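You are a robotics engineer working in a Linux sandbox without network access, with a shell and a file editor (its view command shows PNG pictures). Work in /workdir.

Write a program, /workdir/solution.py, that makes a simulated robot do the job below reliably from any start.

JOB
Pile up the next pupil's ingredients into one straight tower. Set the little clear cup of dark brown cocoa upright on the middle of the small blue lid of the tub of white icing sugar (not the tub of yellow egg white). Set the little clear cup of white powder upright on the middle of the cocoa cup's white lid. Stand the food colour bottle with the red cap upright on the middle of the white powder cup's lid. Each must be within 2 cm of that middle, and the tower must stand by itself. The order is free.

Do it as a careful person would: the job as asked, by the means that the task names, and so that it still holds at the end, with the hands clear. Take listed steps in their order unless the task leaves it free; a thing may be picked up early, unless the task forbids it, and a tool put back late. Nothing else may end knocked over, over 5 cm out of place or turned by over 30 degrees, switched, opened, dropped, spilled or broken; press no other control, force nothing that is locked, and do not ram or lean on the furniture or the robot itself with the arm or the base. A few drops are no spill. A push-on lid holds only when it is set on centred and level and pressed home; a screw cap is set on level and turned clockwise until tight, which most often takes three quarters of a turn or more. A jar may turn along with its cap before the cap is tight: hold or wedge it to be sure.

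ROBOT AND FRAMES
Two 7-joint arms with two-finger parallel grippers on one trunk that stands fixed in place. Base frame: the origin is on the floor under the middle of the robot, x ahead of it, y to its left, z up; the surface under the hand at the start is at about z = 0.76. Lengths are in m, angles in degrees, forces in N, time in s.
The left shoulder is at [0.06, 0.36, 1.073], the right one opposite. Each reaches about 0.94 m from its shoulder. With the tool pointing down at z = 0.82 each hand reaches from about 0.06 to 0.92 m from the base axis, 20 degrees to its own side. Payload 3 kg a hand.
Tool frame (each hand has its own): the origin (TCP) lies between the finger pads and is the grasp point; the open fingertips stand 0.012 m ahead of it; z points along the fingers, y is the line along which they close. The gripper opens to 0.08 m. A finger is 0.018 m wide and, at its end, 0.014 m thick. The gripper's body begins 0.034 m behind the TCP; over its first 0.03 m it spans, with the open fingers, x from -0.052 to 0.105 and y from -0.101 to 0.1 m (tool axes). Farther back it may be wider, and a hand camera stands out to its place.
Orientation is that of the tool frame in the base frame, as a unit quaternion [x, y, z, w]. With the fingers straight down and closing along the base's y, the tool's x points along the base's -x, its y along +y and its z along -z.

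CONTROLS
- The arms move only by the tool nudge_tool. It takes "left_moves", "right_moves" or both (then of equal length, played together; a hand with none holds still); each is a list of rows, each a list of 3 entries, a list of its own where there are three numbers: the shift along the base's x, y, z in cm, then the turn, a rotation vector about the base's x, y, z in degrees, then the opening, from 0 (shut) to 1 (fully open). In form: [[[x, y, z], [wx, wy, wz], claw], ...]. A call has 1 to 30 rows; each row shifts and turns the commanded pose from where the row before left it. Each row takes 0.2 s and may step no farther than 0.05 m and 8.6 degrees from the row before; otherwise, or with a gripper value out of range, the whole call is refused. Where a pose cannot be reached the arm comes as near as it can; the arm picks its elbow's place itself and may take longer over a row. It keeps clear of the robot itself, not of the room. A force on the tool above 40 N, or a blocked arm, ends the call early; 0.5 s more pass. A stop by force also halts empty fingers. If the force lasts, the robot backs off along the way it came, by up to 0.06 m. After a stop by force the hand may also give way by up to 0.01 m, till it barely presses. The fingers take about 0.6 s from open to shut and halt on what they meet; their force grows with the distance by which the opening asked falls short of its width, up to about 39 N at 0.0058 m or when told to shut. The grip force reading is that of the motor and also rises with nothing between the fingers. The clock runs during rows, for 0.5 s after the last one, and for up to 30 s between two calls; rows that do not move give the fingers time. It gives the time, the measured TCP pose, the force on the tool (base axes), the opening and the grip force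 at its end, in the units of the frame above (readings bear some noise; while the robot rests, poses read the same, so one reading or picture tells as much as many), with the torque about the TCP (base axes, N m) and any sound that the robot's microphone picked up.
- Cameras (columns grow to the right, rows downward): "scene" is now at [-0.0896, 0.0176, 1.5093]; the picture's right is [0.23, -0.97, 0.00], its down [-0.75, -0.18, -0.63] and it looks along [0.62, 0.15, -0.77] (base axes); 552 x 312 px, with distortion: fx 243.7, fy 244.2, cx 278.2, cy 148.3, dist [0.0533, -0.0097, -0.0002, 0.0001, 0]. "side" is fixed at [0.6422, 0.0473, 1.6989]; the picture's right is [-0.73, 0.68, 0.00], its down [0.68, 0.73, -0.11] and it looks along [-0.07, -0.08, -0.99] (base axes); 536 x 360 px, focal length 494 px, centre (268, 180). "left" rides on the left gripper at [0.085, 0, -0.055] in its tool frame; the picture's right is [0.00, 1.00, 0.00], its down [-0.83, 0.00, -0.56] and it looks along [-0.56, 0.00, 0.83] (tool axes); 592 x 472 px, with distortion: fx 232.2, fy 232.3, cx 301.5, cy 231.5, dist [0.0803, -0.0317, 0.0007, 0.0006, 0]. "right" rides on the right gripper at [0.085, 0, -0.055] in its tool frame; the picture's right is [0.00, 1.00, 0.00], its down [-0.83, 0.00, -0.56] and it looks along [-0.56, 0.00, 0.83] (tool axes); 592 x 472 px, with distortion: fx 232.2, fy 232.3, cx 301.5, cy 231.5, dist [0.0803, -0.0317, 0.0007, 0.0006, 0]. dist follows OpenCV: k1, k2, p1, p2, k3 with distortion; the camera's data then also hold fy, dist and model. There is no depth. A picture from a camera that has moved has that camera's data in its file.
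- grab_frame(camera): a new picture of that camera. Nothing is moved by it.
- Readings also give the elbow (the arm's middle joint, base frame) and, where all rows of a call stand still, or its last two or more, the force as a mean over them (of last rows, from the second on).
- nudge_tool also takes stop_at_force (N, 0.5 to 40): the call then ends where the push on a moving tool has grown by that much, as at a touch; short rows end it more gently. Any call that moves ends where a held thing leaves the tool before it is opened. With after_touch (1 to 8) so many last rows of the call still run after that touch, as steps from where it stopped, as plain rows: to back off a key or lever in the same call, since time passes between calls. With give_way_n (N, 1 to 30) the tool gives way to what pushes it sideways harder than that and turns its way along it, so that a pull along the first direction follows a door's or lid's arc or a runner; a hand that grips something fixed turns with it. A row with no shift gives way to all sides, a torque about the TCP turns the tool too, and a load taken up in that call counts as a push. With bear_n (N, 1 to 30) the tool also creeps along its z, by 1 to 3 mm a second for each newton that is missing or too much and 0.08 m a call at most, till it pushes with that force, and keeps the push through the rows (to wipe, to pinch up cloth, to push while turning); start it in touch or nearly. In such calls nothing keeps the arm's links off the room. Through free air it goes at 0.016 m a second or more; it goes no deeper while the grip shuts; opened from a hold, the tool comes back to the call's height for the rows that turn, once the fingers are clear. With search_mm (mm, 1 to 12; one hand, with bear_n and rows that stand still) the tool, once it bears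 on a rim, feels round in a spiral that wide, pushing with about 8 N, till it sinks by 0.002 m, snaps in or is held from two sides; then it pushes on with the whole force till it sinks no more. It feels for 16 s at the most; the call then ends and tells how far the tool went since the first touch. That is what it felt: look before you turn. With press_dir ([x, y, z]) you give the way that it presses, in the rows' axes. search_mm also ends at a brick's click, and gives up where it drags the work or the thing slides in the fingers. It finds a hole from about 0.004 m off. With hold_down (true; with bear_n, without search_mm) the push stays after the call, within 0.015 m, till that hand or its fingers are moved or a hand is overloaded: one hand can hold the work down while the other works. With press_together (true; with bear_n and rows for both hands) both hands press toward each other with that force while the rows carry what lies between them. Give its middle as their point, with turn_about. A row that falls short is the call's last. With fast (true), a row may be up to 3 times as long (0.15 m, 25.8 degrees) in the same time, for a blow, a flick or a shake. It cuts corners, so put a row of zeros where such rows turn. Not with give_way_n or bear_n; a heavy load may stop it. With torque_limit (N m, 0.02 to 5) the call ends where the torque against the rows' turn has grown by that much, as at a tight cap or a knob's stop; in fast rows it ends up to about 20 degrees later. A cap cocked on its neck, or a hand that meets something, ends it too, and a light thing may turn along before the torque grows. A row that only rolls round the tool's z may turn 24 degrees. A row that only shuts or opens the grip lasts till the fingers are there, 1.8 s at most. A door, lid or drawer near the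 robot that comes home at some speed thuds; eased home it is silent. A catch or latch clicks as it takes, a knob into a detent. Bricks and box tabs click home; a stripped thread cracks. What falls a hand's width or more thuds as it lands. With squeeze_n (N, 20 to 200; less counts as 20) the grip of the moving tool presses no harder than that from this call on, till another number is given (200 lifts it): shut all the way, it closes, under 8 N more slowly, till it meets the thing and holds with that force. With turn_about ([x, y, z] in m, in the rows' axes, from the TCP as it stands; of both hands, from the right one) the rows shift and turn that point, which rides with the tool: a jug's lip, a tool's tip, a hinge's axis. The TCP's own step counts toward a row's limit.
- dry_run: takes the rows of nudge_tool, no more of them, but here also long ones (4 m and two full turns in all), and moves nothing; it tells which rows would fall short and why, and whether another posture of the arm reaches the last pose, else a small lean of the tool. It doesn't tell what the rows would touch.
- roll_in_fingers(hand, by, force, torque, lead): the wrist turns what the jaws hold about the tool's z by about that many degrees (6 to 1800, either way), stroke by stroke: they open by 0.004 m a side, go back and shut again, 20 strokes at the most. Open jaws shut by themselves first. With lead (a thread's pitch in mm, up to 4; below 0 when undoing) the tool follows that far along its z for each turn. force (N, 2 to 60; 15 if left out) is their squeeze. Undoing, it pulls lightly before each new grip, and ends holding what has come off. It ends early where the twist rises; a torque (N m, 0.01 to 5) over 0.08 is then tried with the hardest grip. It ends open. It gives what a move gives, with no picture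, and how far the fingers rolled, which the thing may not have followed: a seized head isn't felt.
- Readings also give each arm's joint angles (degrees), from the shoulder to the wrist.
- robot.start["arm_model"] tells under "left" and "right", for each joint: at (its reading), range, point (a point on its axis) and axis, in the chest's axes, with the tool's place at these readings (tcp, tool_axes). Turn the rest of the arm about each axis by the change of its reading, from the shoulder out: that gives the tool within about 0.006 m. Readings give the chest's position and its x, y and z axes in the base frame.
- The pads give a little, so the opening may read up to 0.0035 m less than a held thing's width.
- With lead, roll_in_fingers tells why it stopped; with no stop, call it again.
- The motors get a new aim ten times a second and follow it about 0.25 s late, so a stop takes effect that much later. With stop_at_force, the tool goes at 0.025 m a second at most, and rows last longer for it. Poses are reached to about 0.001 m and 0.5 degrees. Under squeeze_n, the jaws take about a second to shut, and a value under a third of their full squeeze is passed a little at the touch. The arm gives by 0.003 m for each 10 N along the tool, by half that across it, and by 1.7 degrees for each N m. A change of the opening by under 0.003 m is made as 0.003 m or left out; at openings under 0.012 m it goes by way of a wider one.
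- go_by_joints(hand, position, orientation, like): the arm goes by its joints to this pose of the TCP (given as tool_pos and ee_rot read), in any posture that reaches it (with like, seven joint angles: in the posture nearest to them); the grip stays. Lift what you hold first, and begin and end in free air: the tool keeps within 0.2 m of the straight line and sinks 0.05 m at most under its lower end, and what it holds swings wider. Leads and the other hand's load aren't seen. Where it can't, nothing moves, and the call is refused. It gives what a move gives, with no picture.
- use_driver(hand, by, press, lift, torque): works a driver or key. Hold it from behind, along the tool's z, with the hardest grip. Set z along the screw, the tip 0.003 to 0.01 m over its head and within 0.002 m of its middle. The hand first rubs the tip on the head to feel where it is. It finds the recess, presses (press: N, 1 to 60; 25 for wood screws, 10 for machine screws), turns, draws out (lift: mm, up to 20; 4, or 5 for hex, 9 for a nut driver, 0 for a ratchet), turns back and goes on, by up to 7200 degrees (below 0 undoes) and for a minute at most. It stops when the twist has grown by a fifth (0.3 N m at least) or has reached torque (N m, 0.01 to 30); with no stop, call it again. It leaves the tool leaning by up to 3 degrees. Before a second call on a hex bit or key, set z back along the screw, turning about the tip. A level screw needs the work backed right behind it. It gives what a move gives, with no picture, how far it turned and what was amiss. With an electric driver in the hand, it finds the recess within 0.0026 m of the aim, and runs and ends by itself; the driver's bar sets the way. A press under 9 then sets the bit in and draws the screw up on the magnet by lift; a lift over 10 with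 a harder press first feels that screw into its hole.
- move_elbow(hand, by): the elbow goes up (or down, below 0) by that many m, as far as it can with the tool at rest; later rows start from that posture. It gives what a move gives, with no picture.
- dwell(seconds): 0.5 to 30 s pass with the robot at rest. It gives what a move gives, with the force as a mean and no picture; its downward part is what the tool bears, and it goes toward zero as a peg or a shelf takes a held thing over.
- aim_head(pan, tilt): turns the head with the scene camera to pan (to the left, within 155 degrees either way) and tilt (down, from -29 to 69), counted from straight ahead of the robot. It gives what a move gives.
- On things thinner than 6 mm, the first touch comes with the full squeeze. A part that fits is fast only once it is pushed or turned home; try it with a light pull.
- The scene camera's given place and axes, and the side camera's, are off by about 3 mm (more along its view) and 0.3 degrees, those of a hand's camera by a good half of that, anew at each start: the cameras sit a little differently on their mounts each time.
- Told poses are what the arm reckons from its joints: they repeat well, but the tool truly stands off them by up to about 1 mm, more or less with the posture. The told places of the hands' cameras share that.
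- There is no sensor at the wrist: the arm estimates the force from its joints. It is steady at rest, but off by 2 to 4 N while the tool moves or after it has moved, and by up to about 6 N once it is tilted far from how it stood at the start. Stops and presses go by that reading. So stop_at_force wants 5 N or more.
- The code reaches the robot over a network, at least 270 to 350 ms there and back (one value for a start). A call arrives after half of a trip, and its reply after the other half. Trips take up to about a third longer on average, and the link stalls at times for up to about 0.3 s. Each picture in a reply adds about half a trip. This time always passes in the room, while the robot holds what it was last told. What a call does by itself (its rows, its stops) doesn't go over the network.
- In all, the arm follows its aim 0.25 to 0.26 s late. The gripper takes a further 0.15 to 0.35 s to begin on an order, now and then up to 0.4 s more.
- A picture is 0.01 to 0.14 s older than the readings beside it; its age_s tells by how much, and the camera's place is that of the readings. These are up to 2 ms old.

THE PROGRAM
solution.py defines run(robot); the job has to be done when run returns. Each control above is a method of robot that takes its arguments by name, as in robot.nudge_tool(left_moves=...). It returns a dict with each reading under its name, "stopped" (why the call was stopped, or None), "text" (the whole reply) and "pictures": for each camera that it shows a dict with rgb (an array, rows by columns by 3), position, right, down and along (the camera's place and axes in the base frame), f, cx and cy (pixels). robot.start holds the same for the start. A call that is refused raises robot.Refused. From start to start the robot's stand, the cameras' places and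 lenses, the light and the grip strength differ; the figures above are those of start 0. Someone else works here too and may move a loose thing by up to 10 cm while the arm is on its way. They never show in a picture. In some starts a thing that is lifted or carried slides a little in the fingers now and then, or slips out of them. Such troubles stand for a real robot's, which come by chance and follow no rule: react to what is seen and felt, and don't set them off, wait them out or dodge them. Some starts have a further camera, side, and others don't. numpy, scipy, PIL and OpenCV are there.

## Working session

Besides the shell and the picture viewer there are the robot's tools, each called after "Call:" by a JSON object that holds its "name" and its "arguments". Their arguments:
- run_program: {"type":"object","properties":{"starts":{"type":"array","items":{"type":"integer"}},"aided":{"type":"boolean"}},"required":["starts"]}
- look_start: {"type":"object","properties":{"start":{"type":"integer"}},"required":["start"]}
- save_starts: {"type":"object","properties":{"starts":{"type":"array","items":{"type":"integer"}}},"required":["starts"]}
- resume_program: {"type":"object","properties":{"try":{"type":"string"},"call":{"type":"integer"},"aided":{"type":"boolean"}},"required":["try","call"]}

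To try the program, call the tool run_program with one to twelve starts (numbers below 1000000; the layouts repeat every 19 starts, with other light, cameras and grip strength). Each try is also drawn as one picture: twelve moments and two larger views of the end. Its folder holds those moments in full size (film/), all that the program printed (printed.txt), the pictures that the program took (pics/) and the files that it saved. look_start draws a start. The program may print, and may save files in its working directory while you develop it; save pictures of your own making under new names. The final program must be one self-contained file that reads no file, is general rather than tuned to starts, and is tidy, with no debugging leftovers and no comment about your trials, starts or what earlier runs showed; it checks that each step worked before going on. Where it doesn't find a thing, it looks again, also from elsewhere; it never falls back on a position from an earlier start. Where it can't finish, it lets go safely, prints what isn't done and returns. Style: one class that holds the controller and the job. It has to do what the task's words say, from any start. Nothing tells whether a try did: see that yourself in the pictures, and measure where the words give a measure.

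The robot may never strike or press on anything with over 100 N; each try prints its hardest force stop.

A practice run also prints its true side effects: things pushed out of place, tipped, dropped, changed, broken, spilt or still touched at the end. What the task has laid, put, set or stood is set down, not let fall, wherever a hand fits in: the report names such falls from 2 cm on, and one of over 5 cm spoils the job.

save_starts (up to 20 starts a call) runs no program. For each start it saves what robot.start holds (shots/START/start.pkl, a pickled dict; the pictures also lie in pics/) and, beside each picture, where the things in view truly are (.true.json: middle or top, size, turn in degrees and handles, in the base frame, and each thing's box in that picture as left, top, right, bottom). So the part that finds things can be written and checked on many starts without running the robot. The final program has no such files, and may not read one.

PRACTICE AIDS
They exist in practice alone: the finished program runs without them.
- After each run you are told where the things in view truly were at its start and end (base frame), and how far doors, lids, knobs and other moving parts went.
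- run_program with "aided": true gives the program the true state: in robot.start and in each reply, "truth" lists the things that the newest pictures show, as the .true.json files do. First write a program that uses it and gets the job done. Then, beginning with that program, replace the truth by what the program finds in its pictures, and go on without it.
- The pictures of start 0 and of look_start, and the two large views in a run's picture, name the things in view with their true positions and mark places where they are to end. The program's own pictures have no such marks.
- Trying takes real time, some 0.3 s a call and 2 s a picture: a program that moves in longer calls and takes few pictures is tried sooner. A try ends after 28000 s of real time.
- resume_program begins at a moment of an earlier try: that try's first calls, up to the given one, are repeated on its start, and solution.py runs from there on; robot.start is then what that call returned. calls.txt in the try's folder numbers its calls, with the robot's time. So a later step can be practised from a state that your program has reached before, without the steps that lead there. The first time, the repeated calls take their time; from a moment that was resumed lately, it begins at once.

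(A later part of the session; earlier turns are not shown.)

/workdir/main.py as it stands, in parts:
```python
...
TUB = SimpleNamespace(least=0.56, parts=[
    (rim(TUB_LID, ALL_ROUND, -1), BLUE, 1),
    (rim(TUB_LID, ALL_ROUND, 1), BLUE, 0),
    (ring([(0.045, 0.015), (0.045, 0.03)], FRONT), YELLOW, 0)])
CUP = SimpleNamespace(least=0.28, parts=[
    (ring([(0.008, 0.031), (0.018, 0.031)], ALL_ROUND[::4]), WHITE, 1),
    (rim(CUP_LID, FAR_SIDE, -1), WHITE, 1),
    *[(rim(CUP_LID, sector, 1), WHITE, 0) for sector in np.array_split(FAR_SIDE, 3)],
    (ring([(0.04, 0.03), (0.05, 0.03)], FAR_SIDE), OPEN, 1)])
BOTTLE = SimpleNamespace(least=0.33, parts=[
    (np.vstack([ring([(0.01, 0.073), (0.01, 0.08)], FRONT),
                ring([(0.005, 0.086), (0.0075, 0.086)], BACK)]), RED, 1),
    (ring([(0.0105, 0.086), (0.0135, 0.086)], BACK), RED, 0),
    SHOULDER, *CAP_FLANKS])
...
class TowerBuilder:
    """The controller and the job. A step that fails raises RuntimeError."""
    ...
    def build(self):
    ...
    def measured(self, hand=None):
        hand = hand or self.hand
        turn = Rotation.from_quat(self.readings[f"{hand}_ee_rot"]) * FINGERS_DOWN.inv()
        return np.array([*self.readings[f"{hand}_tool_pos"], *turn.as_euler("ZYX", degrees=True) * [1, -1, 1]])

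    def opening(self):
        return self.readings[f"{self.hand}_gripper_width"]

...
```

```bash
cd /workdir && wc main.py && cat -n main.py | sed -n 1,330p
```

```text
  646  3614 31785 main.py
     1	"""Stacks the cocoa cup, the white powder cup and the red-capped bottle on the icing sugar tub.
     2	
     3	The job goes in rounds: look over the table, check the tower, fetch the next thing and set it
     4	down by touch. A step that fails ends its round, and the next round looks from elsewhere.
     5	
     6	A pose is [x, y, z, yaw, tilt, roll] in m and degrees. With all angles at zero the fingers point
     7	down and the hand's camera is on the robot's side; a positive tilt swings the fingers forward.
     8	The place of a thing is that of its foot, the middle of its underside.
     9	"""
    10	from types import SimpleNamespace
    11	
    12	import cv2
    13	import numpy as np
    14	from scipy.ndimage import map_coordinates
    15	from scipy.spatial.transform import Rotation
    16	
    17	UP = np.array([0.0, 0.0, 1.0])
    18	FINGERS_DOWN = Rotation.from_quat([0, 1, 0, 0])
    19	SHOULDERS = {"left": np.array([0.06, 0.36]), "right": np.array([0.06, -0.36])}
    20	FULL_OPENING = 0.08
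    21	REACH = 0.92
    22	PARK_X, PARK_Y, PARK_Z = 0.39, 0.39, 1.08
    23	
    24	TABLE = 0.76
    25	TUB_HEIGHT = 0.059
    26	WORK_MIDDLE, WORK_HALF = np.array([0.64, 0.0, TABLE]), 0.44
    27	OFF_MIDDLE = 0.012  # A thing farther than this from the middle of its lid is set again.
    28	MOST_SLIDE = 0.008  # A thing that has slid farther in the fingers is put back and taken anew.
    29	ROUNDS = 18
    30	
    31	# Each outlook is a pose for the look over the table and a swing for the closer looks.
    32	OUTLOOKS = [([0.56, -0.08, 1.07, 10, 0, 0], 0), ([0.50, 0.03, 1.07, 15, 0, 0], 20),
    33	            ([0.56, -0.25, 1.07, 5, 0, 0], -20), ([0.42, -0.10, 1.07, 5, -10, 0], 35),
    34	            ([0.60, -0.05, 1.02, 15, 5, 0], -35)]
    35	
    36	# Points on the underside of the open hand, with a margin, in the tool frame.
    37	HAND_POINTS = np.array(
    38	    [(x, y, -0.03) for x in np.arange(-0.06, 0.116, 0.0125) for y in np.arange(-0.11, 0.111, 0.0125)
    39	     if x < 0.045 or abs(y) < 0.036]
    40	    + [(x, side * y, z) for x in (-0.012, 0, 0.012) for y in (0.04, 0.05, 0.06)
    41	       for z in (0.008, -0.01) for side in (-1, 1)])
    42	
    43	# The colour maps of a picture. BARE is the tablecloth, OPEN the cloth or a blue lid.
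    44	WHITE, BLUE, RED, YELLOW, BARE, OPEN, LIGHT = range(7)
    45	
    46	
    47	def ring(profile, angles):
    48	    """Points at each (radius, height) round a thing's axis; angle 0 faces the camera."""
    49	    cos, sin = np.cos(np.radians(angles)), np.sin(np.radians(angles))
    50	    return np.vstack([np.stack(np.broadcast_arrays(r * cos, r * sin, z), -1) for r, z in profile])
    51	
    52	
    53	def rim(edges, angles, side):
    54	    """Points just inside (-1) or outside (1) a lid's outline: its top edge far, its low edge near."""
    55	    radius, z = (np.interp(np.cos(np.radians(angles)), [-0.4, 0.5], ends) for ends in zip(*edges))
    56	    return ring([(radius + side * gap, z) for gap in (0.0015, 0.003, 0.005)], angles)
    57	
    58	
    59	# A shape has parts (points, colour map, value wanted there) and the least score that counts.
    60	ALL_ROUND, FAR_SIDE = np.arange(5, 360, 10), np.arange(55, 310, 10)
    61	FRONT, BACK = np.arange(-60, 61, 30), np.arange(120, 241, 30)
    62	TUB_LID, CUP_LID = [(0.0508, 0.061), (0.0538, 0.054)], [(0.0263, 0.031), (0.0284, 0.026)]
    63	CAP_FLANKS = [(ring([(0.012, 0.074), (0.015, 0.074), (0.012, 0.082), (0.015, 0.082)], [angle]), RED, 0)
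    64	              for angle in (90, 270)]
    65	SHOULDER = (ring([(0.0155, 0.055), (0.014, 0.058)], FRONT), WHITE, 1)
    66	TUB = SimpleNamespace(least=0.56, parts=[
    67	    (rim(TUB_LID, ALL_ROUND, -1), BLUE, 1),
    68	    (rim(TUB_LID, ALL_ROUND, 1), BLUE, 0),
    69	    (ring([(0.045, 0.015), (0.045, 0.03)], FRONT), YELLOW, 0)])
    70	CUP = SimpleNamespace(least=0.28, parts=[
    71	    (ring([(0.008, 0.031), (0.018, 0.031)], ALL_ROUND[::4]), WHITE, 1),
    72	    (rim(CUP_LID, FAR_SIDE, -1), WHITE, 1),
    73	    *[(rim(CUP_LID, sector, 1), WHITE, 0) for sector in np.array_split(FAR_SIDE, 3)],
    74	    (ring([(0.04, 0.03), (0.05, 0.03)], FAR_SIDE), OPEN, 1)])
    75	BOTTLE = SimpleNamespace(least=0.33, parts=[
    76	    (np.vstack([ring([(0.01, 0.073), (0.01, 0.08)], FRONT),
    77	                ring([(0.005, 0.086), (0.0075, 0.086)], BACK)]), RED, 1),
    78	    (ring([(0.0105, 0.086), (0.0135, 0.086)], BACK), RED, 0),
    79	    SHOULDER, *CAP_FLANKS])
    80	LYING_BOTTLE = SimpleNamespace(least=0.3, parts=[
    81	    (ring([(0.01, 0.073), (0.01, 0.078), (0.01, 0.083)], FRONT), RED, 1),
    82	    (ring([(0.016, 0.045)], FRONT), RED, 1),
    83	    (ring([(0.016, 0.003), (0.016, 0.008)], FRONT), BARE, 0),
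    84	    (ring([(0.02, z) for z in (0.005, 0.015, 0.025, 0.05)], [90, 270]), BARE, 1),
    85	    SHOULDER, *CAP_FLANKS])
    86	BOTTLE_RADIUS = 0.016
    87	
    88	# The things in their order from below. A cup is held just under its lid, the bottle by its cap.
    89	PORTION_CUP = dict(shape=CUP, height=0.030, grip=0.0178, widths=(0.046, 0.062), squeeze=20)
    90	COCOA = SimpleNamespace(name="the cocoa cup", **PORTION_CUP)
    91	POWDER = SimpleNamespace(name="the white powder cup", **PORTION_CUP)
    92	COLOUR = SimpleNamespace(name="the red food colour bottle", shape=BOTTLE, height=0.086, grip=0.078,
    93	                         widths=(0.017, 0.023), squeeze=35)
    94	THINGS = [COCOA, POWDER, COLOUR]
    95	
    96	
    97	class TowerBuilder:
    98	    """The controller and the job. A step that fails raises RuntimeError."""
    99	
   100	    def __init__(self, robot):
   101	        self.robot = robot
   102	        self.readings = dict(robot.start)
   103	        self.hand = "right"
   104	        self.aims = {hand: self.measured(hand) for hand in SHOULDERS}
   105	        self.claws = {hand: 1.0 for hand in SHOULDERS}
   106	        self.tint_counts = {hand: np.zeros((200, 200)) for hand in SHOULDERS}
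   107	        self.views = []  # The pictures of this round.
   108	        self.swing = 0
   109	        self.held = None
   110	        self.tub = None
   111	        self.laid = 0  # The most things that can be on the tower.
   112	        self.done = 0  # The things that were seen in their place.
   113	        self.offsets = np.zeros((len(THINGS) + 1, 3))  # Of each lid's middle from the tub's.
   114	
   115	    # ---------------------------------------------------------------- the job
   116	
   117	    def build(self):
   118	        setbacks = 0
   119	        self.attempt(self.clear_hands)
   120	        for _ in range(ROUNDS):
   121	            if not self.attempt(self.play_round, *OUTLOOKS[setbacks % len(OUTLOOKS)]):
   122	                setbacks += 1
   123	            if self.done == len(THINGS):
   124	                break
   125	        if not any(self.attempt(self.clear_hands) for _ in range(3)):
   126	            print("Not done: the hands could not be cleared.")
   127	        for thing in THINGS[self.done:]:
   128	            print(f"Not done: {thing.name} was not seen in its place on the tower.")
   129	        if self.done == len(THINGS):
   130	            print("The tower stands.")
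   131	
   132	    def attempt(self, step, *arguments):
   133	        try:
   134	            step(*arguments)
   135	        except (RuntimeError, self.robot.Refused) as trouble:
   136	            print(f"Setback: {trouble}")
   137	            return False
   138	        return True
   139	
   140	    def play_round(self, viewpoint, swing):
   141	        self.put_back()
   142	        self.views, self.swing = [], swing
   143	        self.use("right")
   144	        self.travel(np.array(viewpoint, float))
   145	        overview = self.look()
   146	        self.tub = self.locate(overview, TUB, WORK_MIDDLE, WORK_HALF, "the icing sugar tub")
   147	        foot = self.check_tower()
   148	        if self.done == len(THINGS):
   149	            return
   150	        thing = THINGS[self.done]
   151	        if foot is None:
   152	            foot = self.find_bottle(overview) if thing is COLOUR else self.find_cup(overview, thing)
   153	        self.pick(thing, foot)
   154	        self.place()
   155	
   156	    def clear_hands(self):
   157	        self.put_back()
   158	        for self.hand in sorted(SHOULDERS, key=lambda hand: hand != self.hand):
   159	            self.park()
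   160	
   161	    def seat(self, level):
   162	        """The middle of the lid that the thing of this level is to stand on."""
   163	        height = TUB_HEIGHT + sum(thing.height for thing in THINGS[:level])
   164	        return self.tub + self.offsets[level] + height * UP
   165	
   166	    def check_tower(self):
   167	        """Counts the things in their place; returns the top one's foot if it is off the middle."""
   168	        if not self.laid:
   169	            return None
   170	        self.use(self.hand_for(self.tub))
   171	        behind = 0.02 if THINGS[self.laid - 1] is COLOUR else -0.045
   172	        self.travel(self.vantage(self.tub, behind, self.safe_height(), -5))
   173	        view = self.look()
   174	        self.tub = self.locate(view, TUB, self.tub, 0.03, "the tub under the tower")
   175	        tops = [(score, level, foot) for level in range(self.laid)
   176	                for score, foot in self.find(view, THINGS[level].shape, self.seat(level), 0.036)]
   177	        if not tops:
   178	            self.done = 0
   179	            return None
   180	        _, self.done, foot = max(tops, key=lambda top: top[0])
   181	        if np.linalg.norm(foot - self.seat(self.done)) > OFF_MIDDLE:
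   182	            print(f"Setting {THINGS[self.done].name} again: it is off the middle.")
   183	            return foot
   184	        self.done += 1
   185	        self.offsets[self.done, :2] = (foot - self.tub)[:2]
   186	        return None
   187	
   188	    def find_cup(self, overview, thing):
   189	        """While both cups are on the table, the cocoa is the one with the darker content."""
   190	        feet = [foot for _, foot in self.find(overview, CUP, WORK_MIDDLE, WORK_HALF, count=5)
   191	                if not self.behind_tower(overview, foot)]
   192	        if thing is POWDER and feet:
   193	            return feet[0]
   194	        cups = []
   195	        for foot in feet:
   196	            cups += self.inspect_cup(foot)
   197	            if len(cups) == 2:
   198	                (dark, cocoa), (light, _) = sorted(cups, key=lambda cup: cup[0])
   199	                if not light - dark > 0.08:
   200	                    raise RuntimeError("the two cups look alike")
   201	                return cocoa
   202	        raise RuntimeError(f"{thing.name} is not in sight")
   203	
   204	    def behind_tower(self, view, foot):
   205	        """Whether a lid seen at this place is really the one on top of the tower."""
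   206	        lid, top = foot + COCOA.height * UP, self.seat(self.done)
   207	        sight = view["position"] - lid
   208	        return np.linalg.norm(lid + sight * (top - lid)[2] / sight[2] - top) < 0.04
   209	
   210	    def inspect_cup(self, foot):
   211	        """Looks at a cup's wall from low down; returns [(its brightness, the foot)] or []."""
   212	        def blocked(swing):
   213	            eye = self.vantage(foot, 0.3, TABLE + 0.17, 0, swing)[:3]
   214	            across = np.cross(eye - foot, UP) / 0.3
   215	            lines = [np.linspace(foot, eye, 30)[4:18] + gap * across for gap in (-0.025, 0, 0.025)]
   216	            return self.clutter(np.vstack(lines)) + abs(swing) / 20
   217	
   218	        swing = min((0, -20, 20, -40, 40), key=blocked)
   219	        self.travel(self.vantage(foot, 0.2, self.safe_height(), 10, swing))
   220	        view = self.look()
   221	        cups = []
   222	        for _, foot in self.find(view, CUP, foot, 0.02):
   223	            wall = [self.read(view, ring([(0.021, z)], np.arange(-45, 46, 15)), LIGHT, foot)
   224	                    for z in (0.002, 0.005, 0.008, 0.011)]
   225	            cups.append((np.min(wall) / self.read(view, CUP.parts[0][0], LIGHT, foot)[0], foot))
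   226	        return cups
   227	
   228	    def find_bottle(self, overview):
   229	        """Returns the foot of the standing bottle; one that has fallen over is stood up first."""
   230	        standing = self.find(overview, BOTTLE, WORK_MIDDLE, WORK_HALF)
   231	        lying = self.find_lying(overview, WORK_MIDDLE, WORK_HALF)
   232	        if lying and not (standing and standing[0][0] > lying[0][0]):
   233	            print(f"Standing up {COLOUR.name}: it lies on its side.")
   234	            return self.stand_up(lying[0][1])
   235	        if not standing:
   236	            raise RuntimeError(f"{COLOUR.name} is not in sight")
   237	        return standing[0][1]
   238	
   239	    def stand_up(self, cap):
   240	        """Takes the lying bottle by its cap, turns it a quarter and sets it on a free spot."""
   241	        self.use(self.hand_for(cap))
   242	        self.travel(self.vantage(cap, 0.0, self.safe_height() + 0.03, -10))
   243	        cap, heading = self.locate_lying(cap, 0.03)
   244	        yaws = [(heading + slack, abs(slack)) for slack in (0, -8, 8, -16, 16)]
   245	        grasp = self.choose([(self.pose(cap, (yaw + 180) % 360 - 180, -35), cost) for yaw, cost in yaws])
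   246	        self.travel(self.at_height(grasp, cap[2] + 0.07))
   247	        grasp[:3] = self.locate_lying(cap, 0.012)[0] + 0.002 * UP
   248	        self.grip(COLOUR, grasp)
   249	        self.lift()
   250	        spots = [np.array([x, y, TABLE]) for x in np.arange(0.44, 0.66, 0.04) for y in np.arange(-0.3, 0.31, 0.05)]
   251	        goal = self.choose([(self.pose(spot + COLOUR.grip * UP, self.heading(spot), 55),
   252	                             30 * np.linalg.norm(spot - cap) + self.clutter(spot + ring([(0.03, 0.01)], ALL_ROUND)))
   253	                            for spot in spots])
   254	        self.cross(goal)
   255	        self.set_down(goal)
   256	        return self.at_height(goal, TABLE)[:3]
   257	
   258	    def pick(self, thing, foot):
   259	        self.use(self.hand_for(foot))
   260	        self.travel(self.vantage(foot, 0.06, foot[2] + thing.height + 0.14, 10))
   261	        foot = self.locate(self.look(), thing.shape, foot, 0.024, thing.name)
   262	        grasp = self.choose([(self.pose(foot + thing.grip * UP, self.heading(foot) + turn, tilt),
   263	                              abs(turn) / 15 + tilt / 10)
   264	                             for turn in range(-90, 91, 15) for tilt in (0, 10, 20)])
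   265	        self.travel(self.at_height(grasp, foot[2] + thing.height + 0.035))
   266	        foot = self.locate(self.look(), thing.shape, foot, 0.012, thing.name)
   267	        grasp[:2] = foot[:2]
   268	        self.grip(thing, grasp)
   269	        if thing is COLOUR:
   270	            feet = self.grid(foot, 0.008, 0.0005)
   271	            seen = feet[self.match(self.look(), BOTTLE, feet).argmax()]
   272	            tool = self.measured()
   273	            self.held.foot_in_tool = self.orientation(tool).inv().apply(seen - tool[:3])
   274	        self.lift()
   275	
   276	    def grip(self, thing, grasp):
   277	        self.move(self.at_height(grasp, self.aims[self.hand][2]))
   278	        if self.move(grasp, step=0.006, touch=8):
   279	            raise RuntimeError(f"the hand met something on its way down to {thing.name}")
   280	        self.require_at(grasp)
   281	        self.set_claw([0.0], squeeze_n=thing.squeeze)
   282	        if not thing.widths[0] < self.opening() < thing.widths[1]:
   283	            raise RuntimeError(f"the fingers did not close on {thing.name}")
   284	        self.held = SimpleNamespace(thing=thing, origin=grasp, width=self.opening(), slide=0.0, foot_in_tool=None)
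   285	
   286	    def lift(self):
   287	        for height, step in ((self.held.origin[2] + 0.015, 0.005), (self.safe_height(), 0.015)):
   288	            self.move(self.at_height(self.held.origin, max(height, self.aims[self.hand][2])), step)
   289	            self.check_hold()
   290	            if self.held.slide > MOST_SLIDE:
   291	                raise RuntimeError(f"{self.held.thing.name} slid in the fingers")
   292	
   293	    def check_hold(self, view=None):
   294	        """Makes sure that the thing is still held, and sees how far the bottle has slid."""
   295	        held = self.held
   296	        if not self.gripping():
   297	            raise RuntimeError(f"{held.thing.name} slipped out of the fingers")
   298	        if held.foot_in_tool is not None:
   299	            tool, slides = self.measured(), np.arange(-0.004, 0.024, 0.0005)
   300	            feet = tool[:3] + self.orientation(tool).apply(held.foot_in_tool) - np.outer(slides, UP)
   301	            scores = self.match(view or self.look(), BOTTLE, feet)
   302	            if scores.max() < 0.1:
   303	                raise RuntimeError(f"{held.thing.name} is not seen upright between the fingers")
   304	            held.slide = slides[scores.argmax()]
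   305	
   306	    def place(self):
   307	        grip, tilt = self.held.thing.grip * UP, self.held.origin[4]
   308	        goal = self.choose([(self.pose(self.seat(self.done) + grip, self.heading(self.tub) + turn, tilt),
   309	                             abs(turn) / 5) for turn in range(-45, 46, 15)])
   310	        for _ in range(3):
   311	            self.cross(goal)
   312	            view = self.look()
   313	            self.check_hold(view)
   314	            self.tub = self.locate(view, TUB, self.tub, 0.12, "the tub under the hand")
   315	            goal[:3] = self.seat(self.done) + grip
   316	            if np.linalg.norm((goal - self.measured())[:2]) < 0.01:
   317	                self.laid = max(self.laid, self.done + 1)
   318	                self.set_down(goal)
   319	                return
   320	        raise RuntimeError("the hand does not get over the tub")
   321	
   322	    def set_down(self, goal):
   323	        """Lowers the held thing till it touches and lets go. A touch at an odd height is felt again."""
   324	        expected = goal[2] + self.held.slide
   325	        over = self.at_height(goal, self.aims[self.hand][2])
   326	        self.move(over)
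   327	        self.require_at(over)
   328	        self.move(self.at_height(goal, min(expected + 0.008, over[2])), step=0.004, touch=8)
   329	        felt = expected
   330	        for _ in range(4):
```

```bash
cd /workdir && cat -n main.py | sed -n 330,700p
```

```text
   330	        for _ in range(4):
   331	            touched = self.move(self.at_height(goal, expected - 0.01), step=0.001, touch=5)
   332	            if not self.gripping():
   333	                raise RuntimeError(f"{self.held.thing.name} slipped out on the way down")
   334	            height = self.measured()[2]
   335	            if not touched or height > expected + 0.022:
   336	                break
   337	            if abs(height - felt) < 0.0025:
   338	                self.release()
   339	                return
   340	            felt = height
   341	            self.move(self.at_height(goal, height + 0.005), step=0.003)
   342	        raise RuntimeError(f"no footing was felt for {self.held.thing.name}")
   343	
   344	    def release(self):
   345	        """Eases the grip so that nothing is flicked over, opens and rises clear."""
   346	        claw = self.opening() / FULL_OPENING
   347	        self.set_claw([claw + 0.02, claw + 0.02, claw + 0.06])
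   348	        self.set_claw([claw + 0.18, claw + 0.3, 1.0])
   349	        self.held = None
   350	        self.rise()
   351	
   352	    def put_back(self):
   353	        """Frees the hand after a setback: a thing that is still held goes back where it was."""
   354	        if self.held and self.gripping():
   355	            self.cross(self.held.origin)
   356	            self.set_down(self.held.origin)
   357	        elif self.claws[self.hand] < 1:
   358	            self.release()
   359	
   360	    # ---------------------------------------------------------------- choosing poses
   361	
   362	    @staticmethod
   363	    def pose(position, yaw, tilt):
   364	        return np.array([*position, yaw, tilt, 0.0])
   365	
   366	    @staticmethod
   367	    def at_height(pose, z):
   368	        return np.array([*pose[:2], z, *pose[3:]])
   369	
   370	    @staticmethod
   371	    def orientation(pose):
   372	        return Rotation.from_euler("ZYX", pose[..., 3:] * [1, -1, 1], degrees=True) * FINGERS_DOWN
   373	
   374	    @staticmethod
   375	    def hand_for(point):
   376	        """The right hand, unless the point is far for it and nearer to the left one."""
   377	        left, right = (np.linalg.norm(point[:2] - SHOULDERS[hand]) for hand in ("left", "right"))
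   378	        return "left" if right > max(left, 0.72) else "right"
   379	
   380	    def heading(self, point):
   381	        x, y = point[:2] - SHOULDERS[self.hand]
   382	        return np.degrees(np.arctan2(y, x))
   383	
   384	    def vantage(self, point, behind, z, tilt, swing=0):
   385	        """A pose that faces a point from some way behind it."""
   386	        yaw = self.heading(point) + self.swing + swing
   387	        x, y = point[:2] - behind * np.array([np.cos(np.radians(yaw)), np.sin(np.radians(yaw))])
   388	        return self.pose([x, y, z], yaw, tilt)
   389	
   390	    def safe_height(self):
   391	        """The height at which the hand and its load pass over the bottles and the tower."""
   392	        tallest = max(COLOUR.height, TUB_HEIGHT + sum(thing.height for thing in THINGS[:self.laid]))
   393	        return TABLE + tallest + 0.035 + (self.held.thing.grip if self.held else 0.018)
   394	
   395	    def clutter(self, points):
   396	        """How many of the points no picture of this round shows free, with bare cloth behind them."""
   397	        free = np.fmax.reduce([self.sample(view, points, BARE) for view in self.views])
   398	        return np.sum(1 - np.nan_to_num(free))
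   399	
   400	    def choose(self, options):
   401	        """Of (pose, cost) options, the reachable one with the least cost, clutter and stretch."""
   402	        def total(option):
   403	            pose, cost = option
   404	            axes = self.orientation(pose)
   405	            points = pose[:3] + axes.apply(HAND_POINTS)
   406	            wrist = pose[:2] - axes.apply([0, 0, 0.18])[:2]
   407	            stretch = max(0.0, np.linalg.norm(wrist - SHOULDERS[self.hand]) - 0.765)
   408	            return cost + self.clutter(points[points[:, 2] < TABLE + 0.125]) + stretch / 0.004
   409	
   410	        for pose, _ in sorted(options, key=total)[:20]:
   411	            over = self.at_height(pose, max(pose[2], self.safe_height()))
   412	            rows = self.rows(self.aims[self.hand], over, 12) + self.rows(over, pose, 3)
   413	            if "fall short" not in self.robot.dry_run(**{f"{self.hand}_moves": rows})["text"]:
   414	                return pose
   415	        raise RuntimeError(f"the {self.hand} hand does not reach the place")
   416	
   417	    # ---------------------------------------------------------------- moving
   418	
   419	    def measured(self, hand=None):
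   420	        hand = hand or self.hand
   421	        turn = Rotation.from_quat(self.readings[f"{hand}_ee_rot"]) * FINGERS_DOWN.inv()
   422	        return np.array([*self.readings[f"{hand}_tool_pos"], *turn.as_euler("ZYX", degrees=True) * [1, -1, 1]])
   423	
   424	    def opening(self):
   425	        return self.readings[f"{self.hand}_gripper_width"]
   426	
   427	    def gripping(self):
   428	        return self.opening() > self.held.width - 0.004 and self.readings[f"{self.hand}_grasp_force"] > 8
   429	
   430	    def is_at(self, pose):
   431	        here = self.measured()
   432	        turn = self.orientation(here) * self.orientation(pose).inv()
   433	        return np.linalg.norm((here - pose)[:3]) < 0.004 and np.degrees(turn.magnitude()) < 2
   434	
   435	    def require_at(self, pose):
   436	        if not self.is_at(pose):
   437	            raise RuntimeError(f"the {self.hand} hand fell short of its aim")
   438	
   439	    def rows(self, start, goal, count):
   440	        poses = np.linspace(start, goal, count + 1)
   441	        shifts = np.diff(poses[:, :3], axis=0) * 100
   442	        turns = (self.orientation(poses[1:]) * self.orientation(poses[:-1]).inv()).as_rotvec(degrees=True)
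   443	        return [[shift.tolist(), turn.tolist(), self.claws[self.hand]] for shift, turn in zip(shifts, turns)]
   444	
   445	    def nudge(self, rows, **options):
   446	        self.readings.update(self.robot.nudge_tool(**{f"{self.hand}_moves": rows}, **options))
   447	        return self.readings["stopped"]
   448	
   449	    def move(self, goal, step=0.045, touch=None):
   450	        """Goes straight to a pose, `step` m a row. With `touch` (N) it tells whether it was stopped."""
   451	        start = self.aims[self.hand]
   452	        count = int(max(np.linalg.norm((goal - start)[:3]) / step, np.linalg.norm((goal - start)[3:]) / 7)) + 1
   453	        rows, stopped = self.rows(start, goal, count), None
   454	        while rows and not stopped:
   455	            stopped = self.nudge(rows[:30], **({"stop_at_force": touch} if touch else {}))
   456	            rows = rows[30:]
   457	        self.aims[self.hand] = goal.copy() if not stopped and self.is_at(goal) else self.measured()
   458	        if stopped and not touch:
   459	            raise RuntimeError(stopped)
   460	        return bool(stopped)
   461	
   462	    def set_claw(self, claws, **options):
   463	        claws = [min(1.0, claw) for claw in claws]
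   464	        self.claws[self.hand] = claws[-1]
   465	        if self.nudge([[[0, 0, 0], [0, 0, 0], claw] for claw in claws], **options):
   466	            self.aims[self.hand] = self.measured()
   467	
   468	    def rise(self):
   469	        here = self.aims[self.hand]
   470	        if here[2] < self.safe_height() - 0.002:
   471	            self.move(self.at_height(here, self.safe_height()), step=0.015)
   472	
   473	    def cross(self, goal):
   474	        """Goes over the things on the table to above a pose."""
   475	        if not self.is_at(self.at_height(goal, self.measured()[2])):
   476	            self.rise()
   477	            self.move(self.at_height(goal, max(goal[2], self.safe_height())), 0.025 if self.held else 0.045)
   478	
   479	    def travel(self, goal):
   480	        """Brings the empty hand to a pose; from its parking place it first goes sideways."""
   481	        if self.is_at(self.parking()):
   482	            self.move(self.pose([PARK_X, goal[1], PARK_Z], 0, 0))
   483	        self.cross(goal)
   484	        if not self.is_at(goal):
   485	            self.move(goal, step=0.03)
   486	
   487	    def parking(self):
   488	        return self.pose([PARK_X, np.copysign(PARK_Y, SHOULDERS[self.hand][1]), PARK_Z], 0, 0)
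   489	
   490	    def park(self):
   491	        """Draws the hand back toward the robot and then to its own side."""
   492	        if not self.is_at(self.parking()):
   493	            self.cross(self.pose([PARK_X, self.aims[self.hand][1], PARK_Z], 0, 0))
   494	            self.move(self.parking())
   495	
   496	    def use(self, hand):
   497	        if hand != self.hand:
   498	            self.park()
   499	            self.hand = hand
   500	
   501	    # ---------------------------------------------------------------- seeing
   502	
   503	    def look(self):
   504	        """Takes a picture with the working hand and adds its colour maps."""
   505	        self.readings.update(self.robot.grab_frame(camera=self.hand))
   506	        view = dict(self.readings["pictures"][self.hand])
   507	        rgb = cv2.GaussianBlur(np.asarray(view["rgb"], np.float32), (0, 0), 1.0)
   508	        hidden = self.hand_mask(view)
   509	        green, blue = self.tints(rgb, hidden)
   510	        light = rgb.mean(2) / np.median(rgb[~hidden])
   511	
   512	        def ramp(value, none, full):
   513	            return np.clip((value - none) / (full - none), 0, 1)
   514	
   515	        maps = np.empty((7, *hidden.shape), np.float32)
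   516	        maps[WHITE] = (ramp(green, 0.01, 0.07) * ramp(green, 0.2, 0.14) * ramp(abs(blue - 0.03), 0.2, 0.1)
   517	                       * ramp(light, 0.25, 0.4))
   518	        maps[BLUE] = ramp(blue, 0.08, 0.24) * ramp(green, 0.25, 0.15)
   519	        maps[RED] = ramp(green, -0.07, -0.25)
   520	        maps[YELLOW] = ramp(green, 0.1, 0.2) * ramp(blue, -0.2, -0.4)
   521	        maps[BARE] = ramp(np.hypot(green, blue / 2), 0.05, 0.025)
   522	        maps[OPEN] = np.maximum(maps[BARE], maps[BLUE])
   523	        maps[LIGHT] = light
   524	        maps[:, hidden] = np.nan
   525	        view["maps"] = maps
   526	        self.views.append(view)
   527	        return view
   528	
   529	    def hand_mask(self, view):
   530	        """The pixels that the hand's own fingers and body cover."""
   531	        tool, inner = self.measured(), self.opening() / 2
   532	        tip = [(inner + y, z) for y in (-0.001, 0.016) for z in (-0.007, 0.013)]
   533	        link = [(inner + 0.002, -0.003), (inner + 0.014, -0.003), (inner + 0.014, -0.036), (inner + 0.038, -0.036)]
   534	
   535	        def pixels(points):
   536	            return np.stack(self.project(view, tool[:3] + self.orientation(tool).apply(points)), -1).astype(np.int32)
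   537	
   538	        mask = np.zeros(np.shape(view["rgb"])[:2], np.uint8)
   539	        for outline in (tip, link):
   540	            for side in (-1, 1):
   541	                corners = [(x, side * y, z) for x in (-0.011, 0.011) for y, z in outline]
   542	                cv2.fillConvexPoly(mask, cv2.convexHull(pixels(corners)), 1)
   543	        mask[pixels([0.023, 0, -0.034])[1]:] = 1
   544	        return mask > 0
   545	
   546	    def tints(self, rgb, hidden):
   547	        """How much greener and bluer each pixel is than the tablecloth, the camera's commonest colour."""
   548	        log, clipped = np.log(rgb + 8), rgb > 250
   549	        plain = log[~hidden & ~clipped.any(2) & (rgb.min(2) > 50)]
   550	        counts = self.tint_counts[self.hand]
   551	        counts += np.histogram2d(*(plain[:, ::2] - plain[:, 1:2]).T, bins=200, range=[(-0.5, 0.5)] * 2)[0]
   552	        peak = np.unravel_index(cv2.GaussianBlur(counts, (0, 0), 2).argmax(), counts.shape)
   553	        log = log - np.insert((np.array(peak) - 99.5) / 200, 1, 0)
   554	        # A clipped channel is at least as bright as the others; where green is clipped, all is white.
   555	        log = np.maximum(log, np.where(clipped, np.inf, log).min(2, keepdims=True).clip(max=6))
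   556	        r, g, b = np.moveaxis(log, -1, 0)
   557	        return np.where(clipped[..., 1], 0.08, g - (r + b) / 2), np.where(clipped[..., 1], 0.03, b - r)
   558	
   559	    @staticmethod
   560	    def project(view, points):
   561	        axes = np.array([view["right"], view["down"], view["along"]])
   562	        x, y, z = np.moveaxis((points - view["position"]) @ axes.T, -1, 0)
   563	        x, y = x / np.maximum(z, 1e-6), y / np.maximum(z, 1e-6)
   564	        k1, k2, p1, p2, k3 = view.get("dist", np.zeros(5))
   565	        r2 = np.minimum(x * x + y * y, 2.5)
   566	        scale = 1 + r2 * (k1 + r2 * (k2 + r2 * k3))
   567	        x, y = (x * scale + 2 * p1 * x * y + p2 * (r2 + 2 * x * x),
   568	                y * scale + 2 * p2 * x * y + p1 * (r2 + 2 * y * y))
   569	        return view["f"] * x + view["cx"], view.get("fy", view["f"]) * y + view["cy"]
   570	
   571	    def sample(self, view, points, colour):
   572	        """A colour map's values at points in the room; NaN where the picture doesn't show them."""
   573	        column, row = self.project(view, points)
   574	        return map_coordinates(view["maps"][colour], [row, column], order=1, cval=np.nan)
   575	
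   576	    def read(self, view, points, colour, feet, axes=UP):
   577	        """The mean of a colour map over a shape's points, for each of the shape's places."""
   578	        feet = np.atleast_2d(feet)
   579	        axes = np.broadcast_to(axes, feet.shape)
   580	        sides = np.cross(axes, view["position"] - feet)
   581	        sides /= np.linalg.norm(sides, axis=1, keepdims=True) + 1e-9
   582	        values = self.sample(view, feet[:, None] + points @ np.stack([np.cross(sides, axes), sides, axes], 1), colour)
   583	        seen = np.isfinite(values).sum(1)
   584	        return np.where(seen > 0.55 * len(points), np.nansum(values, 1) / np.maximum(seen, 1), np.nan)
   585	
   586	    def match(self, view, shape, feet, axes=UP):
   587	        """Scores from 0 to 1. The first part has to be in sight; others that aren't cost a little."""
   588	        fits = [1 - abs(wanted - self.read(view, points, colour, feet, axes))
   589	                for points, colour, wanted in shape.parts]
   590	        return np.nan_to_num(fits[0]) * np.prod(np.nan_to_num(fits[1:], nan=0.7), axis=0)
   591	
   592	    @staticmethod
   593	    def grid(middle, half, step):
   594	        """A level square of places, as far as they are in reach."""
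   595	        steps = np.arange(-half, half + step / 2, step)
   596	        places = middle + np.stack(np.broadcast_arrays(steps[:, None], steps, 0.0), -1).reshape(-1, 3)
   597	        distances = [np.linalg.norm(places[:, :2] - shoulder, axis=1) for shoulder in SHOULDERS.values()]
   598	        return places[np.minimum(*distances) < REACH + 0.01 * (half < 0.01)]
   599	
   600	    def find(self, view, shape, middle, half, count=1):
   601	        """The best (score, foot) of an upright shape within a square, best first."""
   602	        points, colour, _ = shape.parts[0]
   603	        feet = self.grid(middle, half, 0.004)
   604	        feet = feet[self.read(view, points[::len(points) // 8], colour, feet) > 0.4]
   605	        scores, found = self.match(view, shape, feet), []
   606	        while len(feet) and len(found) < count + 2:
   607	            foot = feet[scores.argmax()]
   608	            apart = np.linalg.norm(feet - foot, axis=1) > 0.04
   609	            feet, scores = feet[apart], scores[apart]
   610	            for step in (0.001, 0.0003):
   611	                near = self.grid(foot, 4 * step, step)
   612	                fine = self.match(view, shape, near)
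   613	                foot = near[fine.argmax()]
   614	            found.append((fine.max(), foot))
   615	        return sorted((hit for hit in found if hit[0] > shape.least), key=lambda hit: -hit[0])[:count]
   616	
   617	    def locate(self, view, shape, middle, half, name):
   618	        found = self.find(view, shape, middle, half)
   619	        if not found:
   620	            raise RuntimeError(f"{name} is not where it was looked for")
   621	        return found[0][1]
   622	
   623	    def find_lying(self, view, middle, half):
   624	        """Looks for the bottle on its side; returns [(score, its cap, the cap's heading)] or []."""
   625	        caps = self.grid(self.at_height(middle, TABLE + BOTTLE_RADIUS), half, 0.003)
   626	        caps, headings = caps[self.sample(view, caps, RED) > 0.6], np.arange(0, 360, 6)
   627	        if not len(caps):
   628	            return []
   629	        for _ in range(2):
   630	            turns = np.radians(np.tile(headings, len(caps)))
   631	            axes = np.stack([np.cos(turns), np.sin(turns), 0 * turns], 1)
   632	            caps = np.repeat(caps, len(headings), axis=0)
   633	            scores = self.match(view, LYING_BOTTLE, caps - COLOUR.grip * axes, axes)
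   634	            cap, heading = caps[scores.argmax()], np.degrees(turns[scores.argmax()])
   635	            caps, headings = self.grid(cap, 0.003, 0.0005), heading + np.arange(-6, 7)
   636	        return [(scores.max(), cap, heading)] if scores.max() > LYING_BOTTLE.least else []
   637	
   638	    def locate_lying(self, cap, half):
   639	        found = self.find_lying(self.look(), cap, half)
   640	        if not found:
   641	            raise RuntimeError(f"{COLOUR.name} does not lie where it was looked for")
   642	        return found[0][1:]
   643	
   644	
   645	def run(robot):
   646	    TowerBuilder(robot).build()
```

```bash
cd /workdir && cat > hook.py <<'EOF'


# ---- dev hook
import time as _time
_log = []
def _say(*a):
    _log.append(" ".join(str(x) for x in a))
def _f(x):
    return np.array2string(np.asarray(x, float), precision=4, suppress_small=True, max_line_width=200)
def _wrap(name, show):
    old = getattr(TowerBuilder, name)
    def new(self, *a, **k):
        t = _time.process_time()
        try:
            r = old(self, *a, **k)
        except Exception as e:
            _say(f"[{self.readings['time']:.1f}] {name} RAISED {e!r}")
            raise
        _say(f"[{self.readings['time']:.1f}] {name} ({_time.process_time()-t:.2f}s)", show(self, r, *a, **k))
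        return r
    setattr(TowerBuilder, name, new)
_names = {id(TUB): "TUB", id(CUP): "CUP", id(BOTTLE): "BOTTLE"}
_pics = [0]
def _look(s, r):
    _pics[0] += 1
    return f"pic {_pics[0]} {s.hand} at {_f(s.measured())}"
_wrap("look", _look)
_wrap("find", lambda s, r, v, sh, m, h, count=1: f"{_names[id(sh)]} near {_f(m)} {h}: " + "; ".join(f"{a:.2f} {_f(b)}" for a, b in r))
_wrap("find_lying", lambda s, r, *a: "; ".join(f"{a:.2f} {_f(b)} {c:.0f}" for a, b, c in r))
_wrap("choose", lambda s, r, *a: _f(r))
_wrap("inspect_cup", lambda s, r, *a: "; ".join(f"{a:.2f} {_f(b)}" for a, b in r))
_wrap("check_hold", lambda s, r, *a: f"slide {s.held.slide:.4f} w {s.opening():.4f} F {s.readings[s.hand+'_grasp_force']}")
_wrap("nudge", lambda s, r, rows, **o: f"{s.hand} n={len(rows)} {o} -> {_f(s.measured())} w {s.opening():.4f} g {s.readings[s.hand+'_grasp_force']} F {s.readings[s.hand+'_contact_force']} {(r or '')[:50]}")
_wrap("check_tower", lambda s, r: f"done {s.done} laid {s.laid} offsets {_f(s.offsets[:, :2].ravel())}")


def run(robot):
    try:
        b = TowerBuilder(robot)
        globals().get("_prologue", lambda b: None)(b)
        b.build()
    finally:
        open("dev.log", "w").write("\n".join(_log) + "\n")
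EOF
cat main.py hook.py > solution.py && python -c "import solution"
```

```text
(no output)
```

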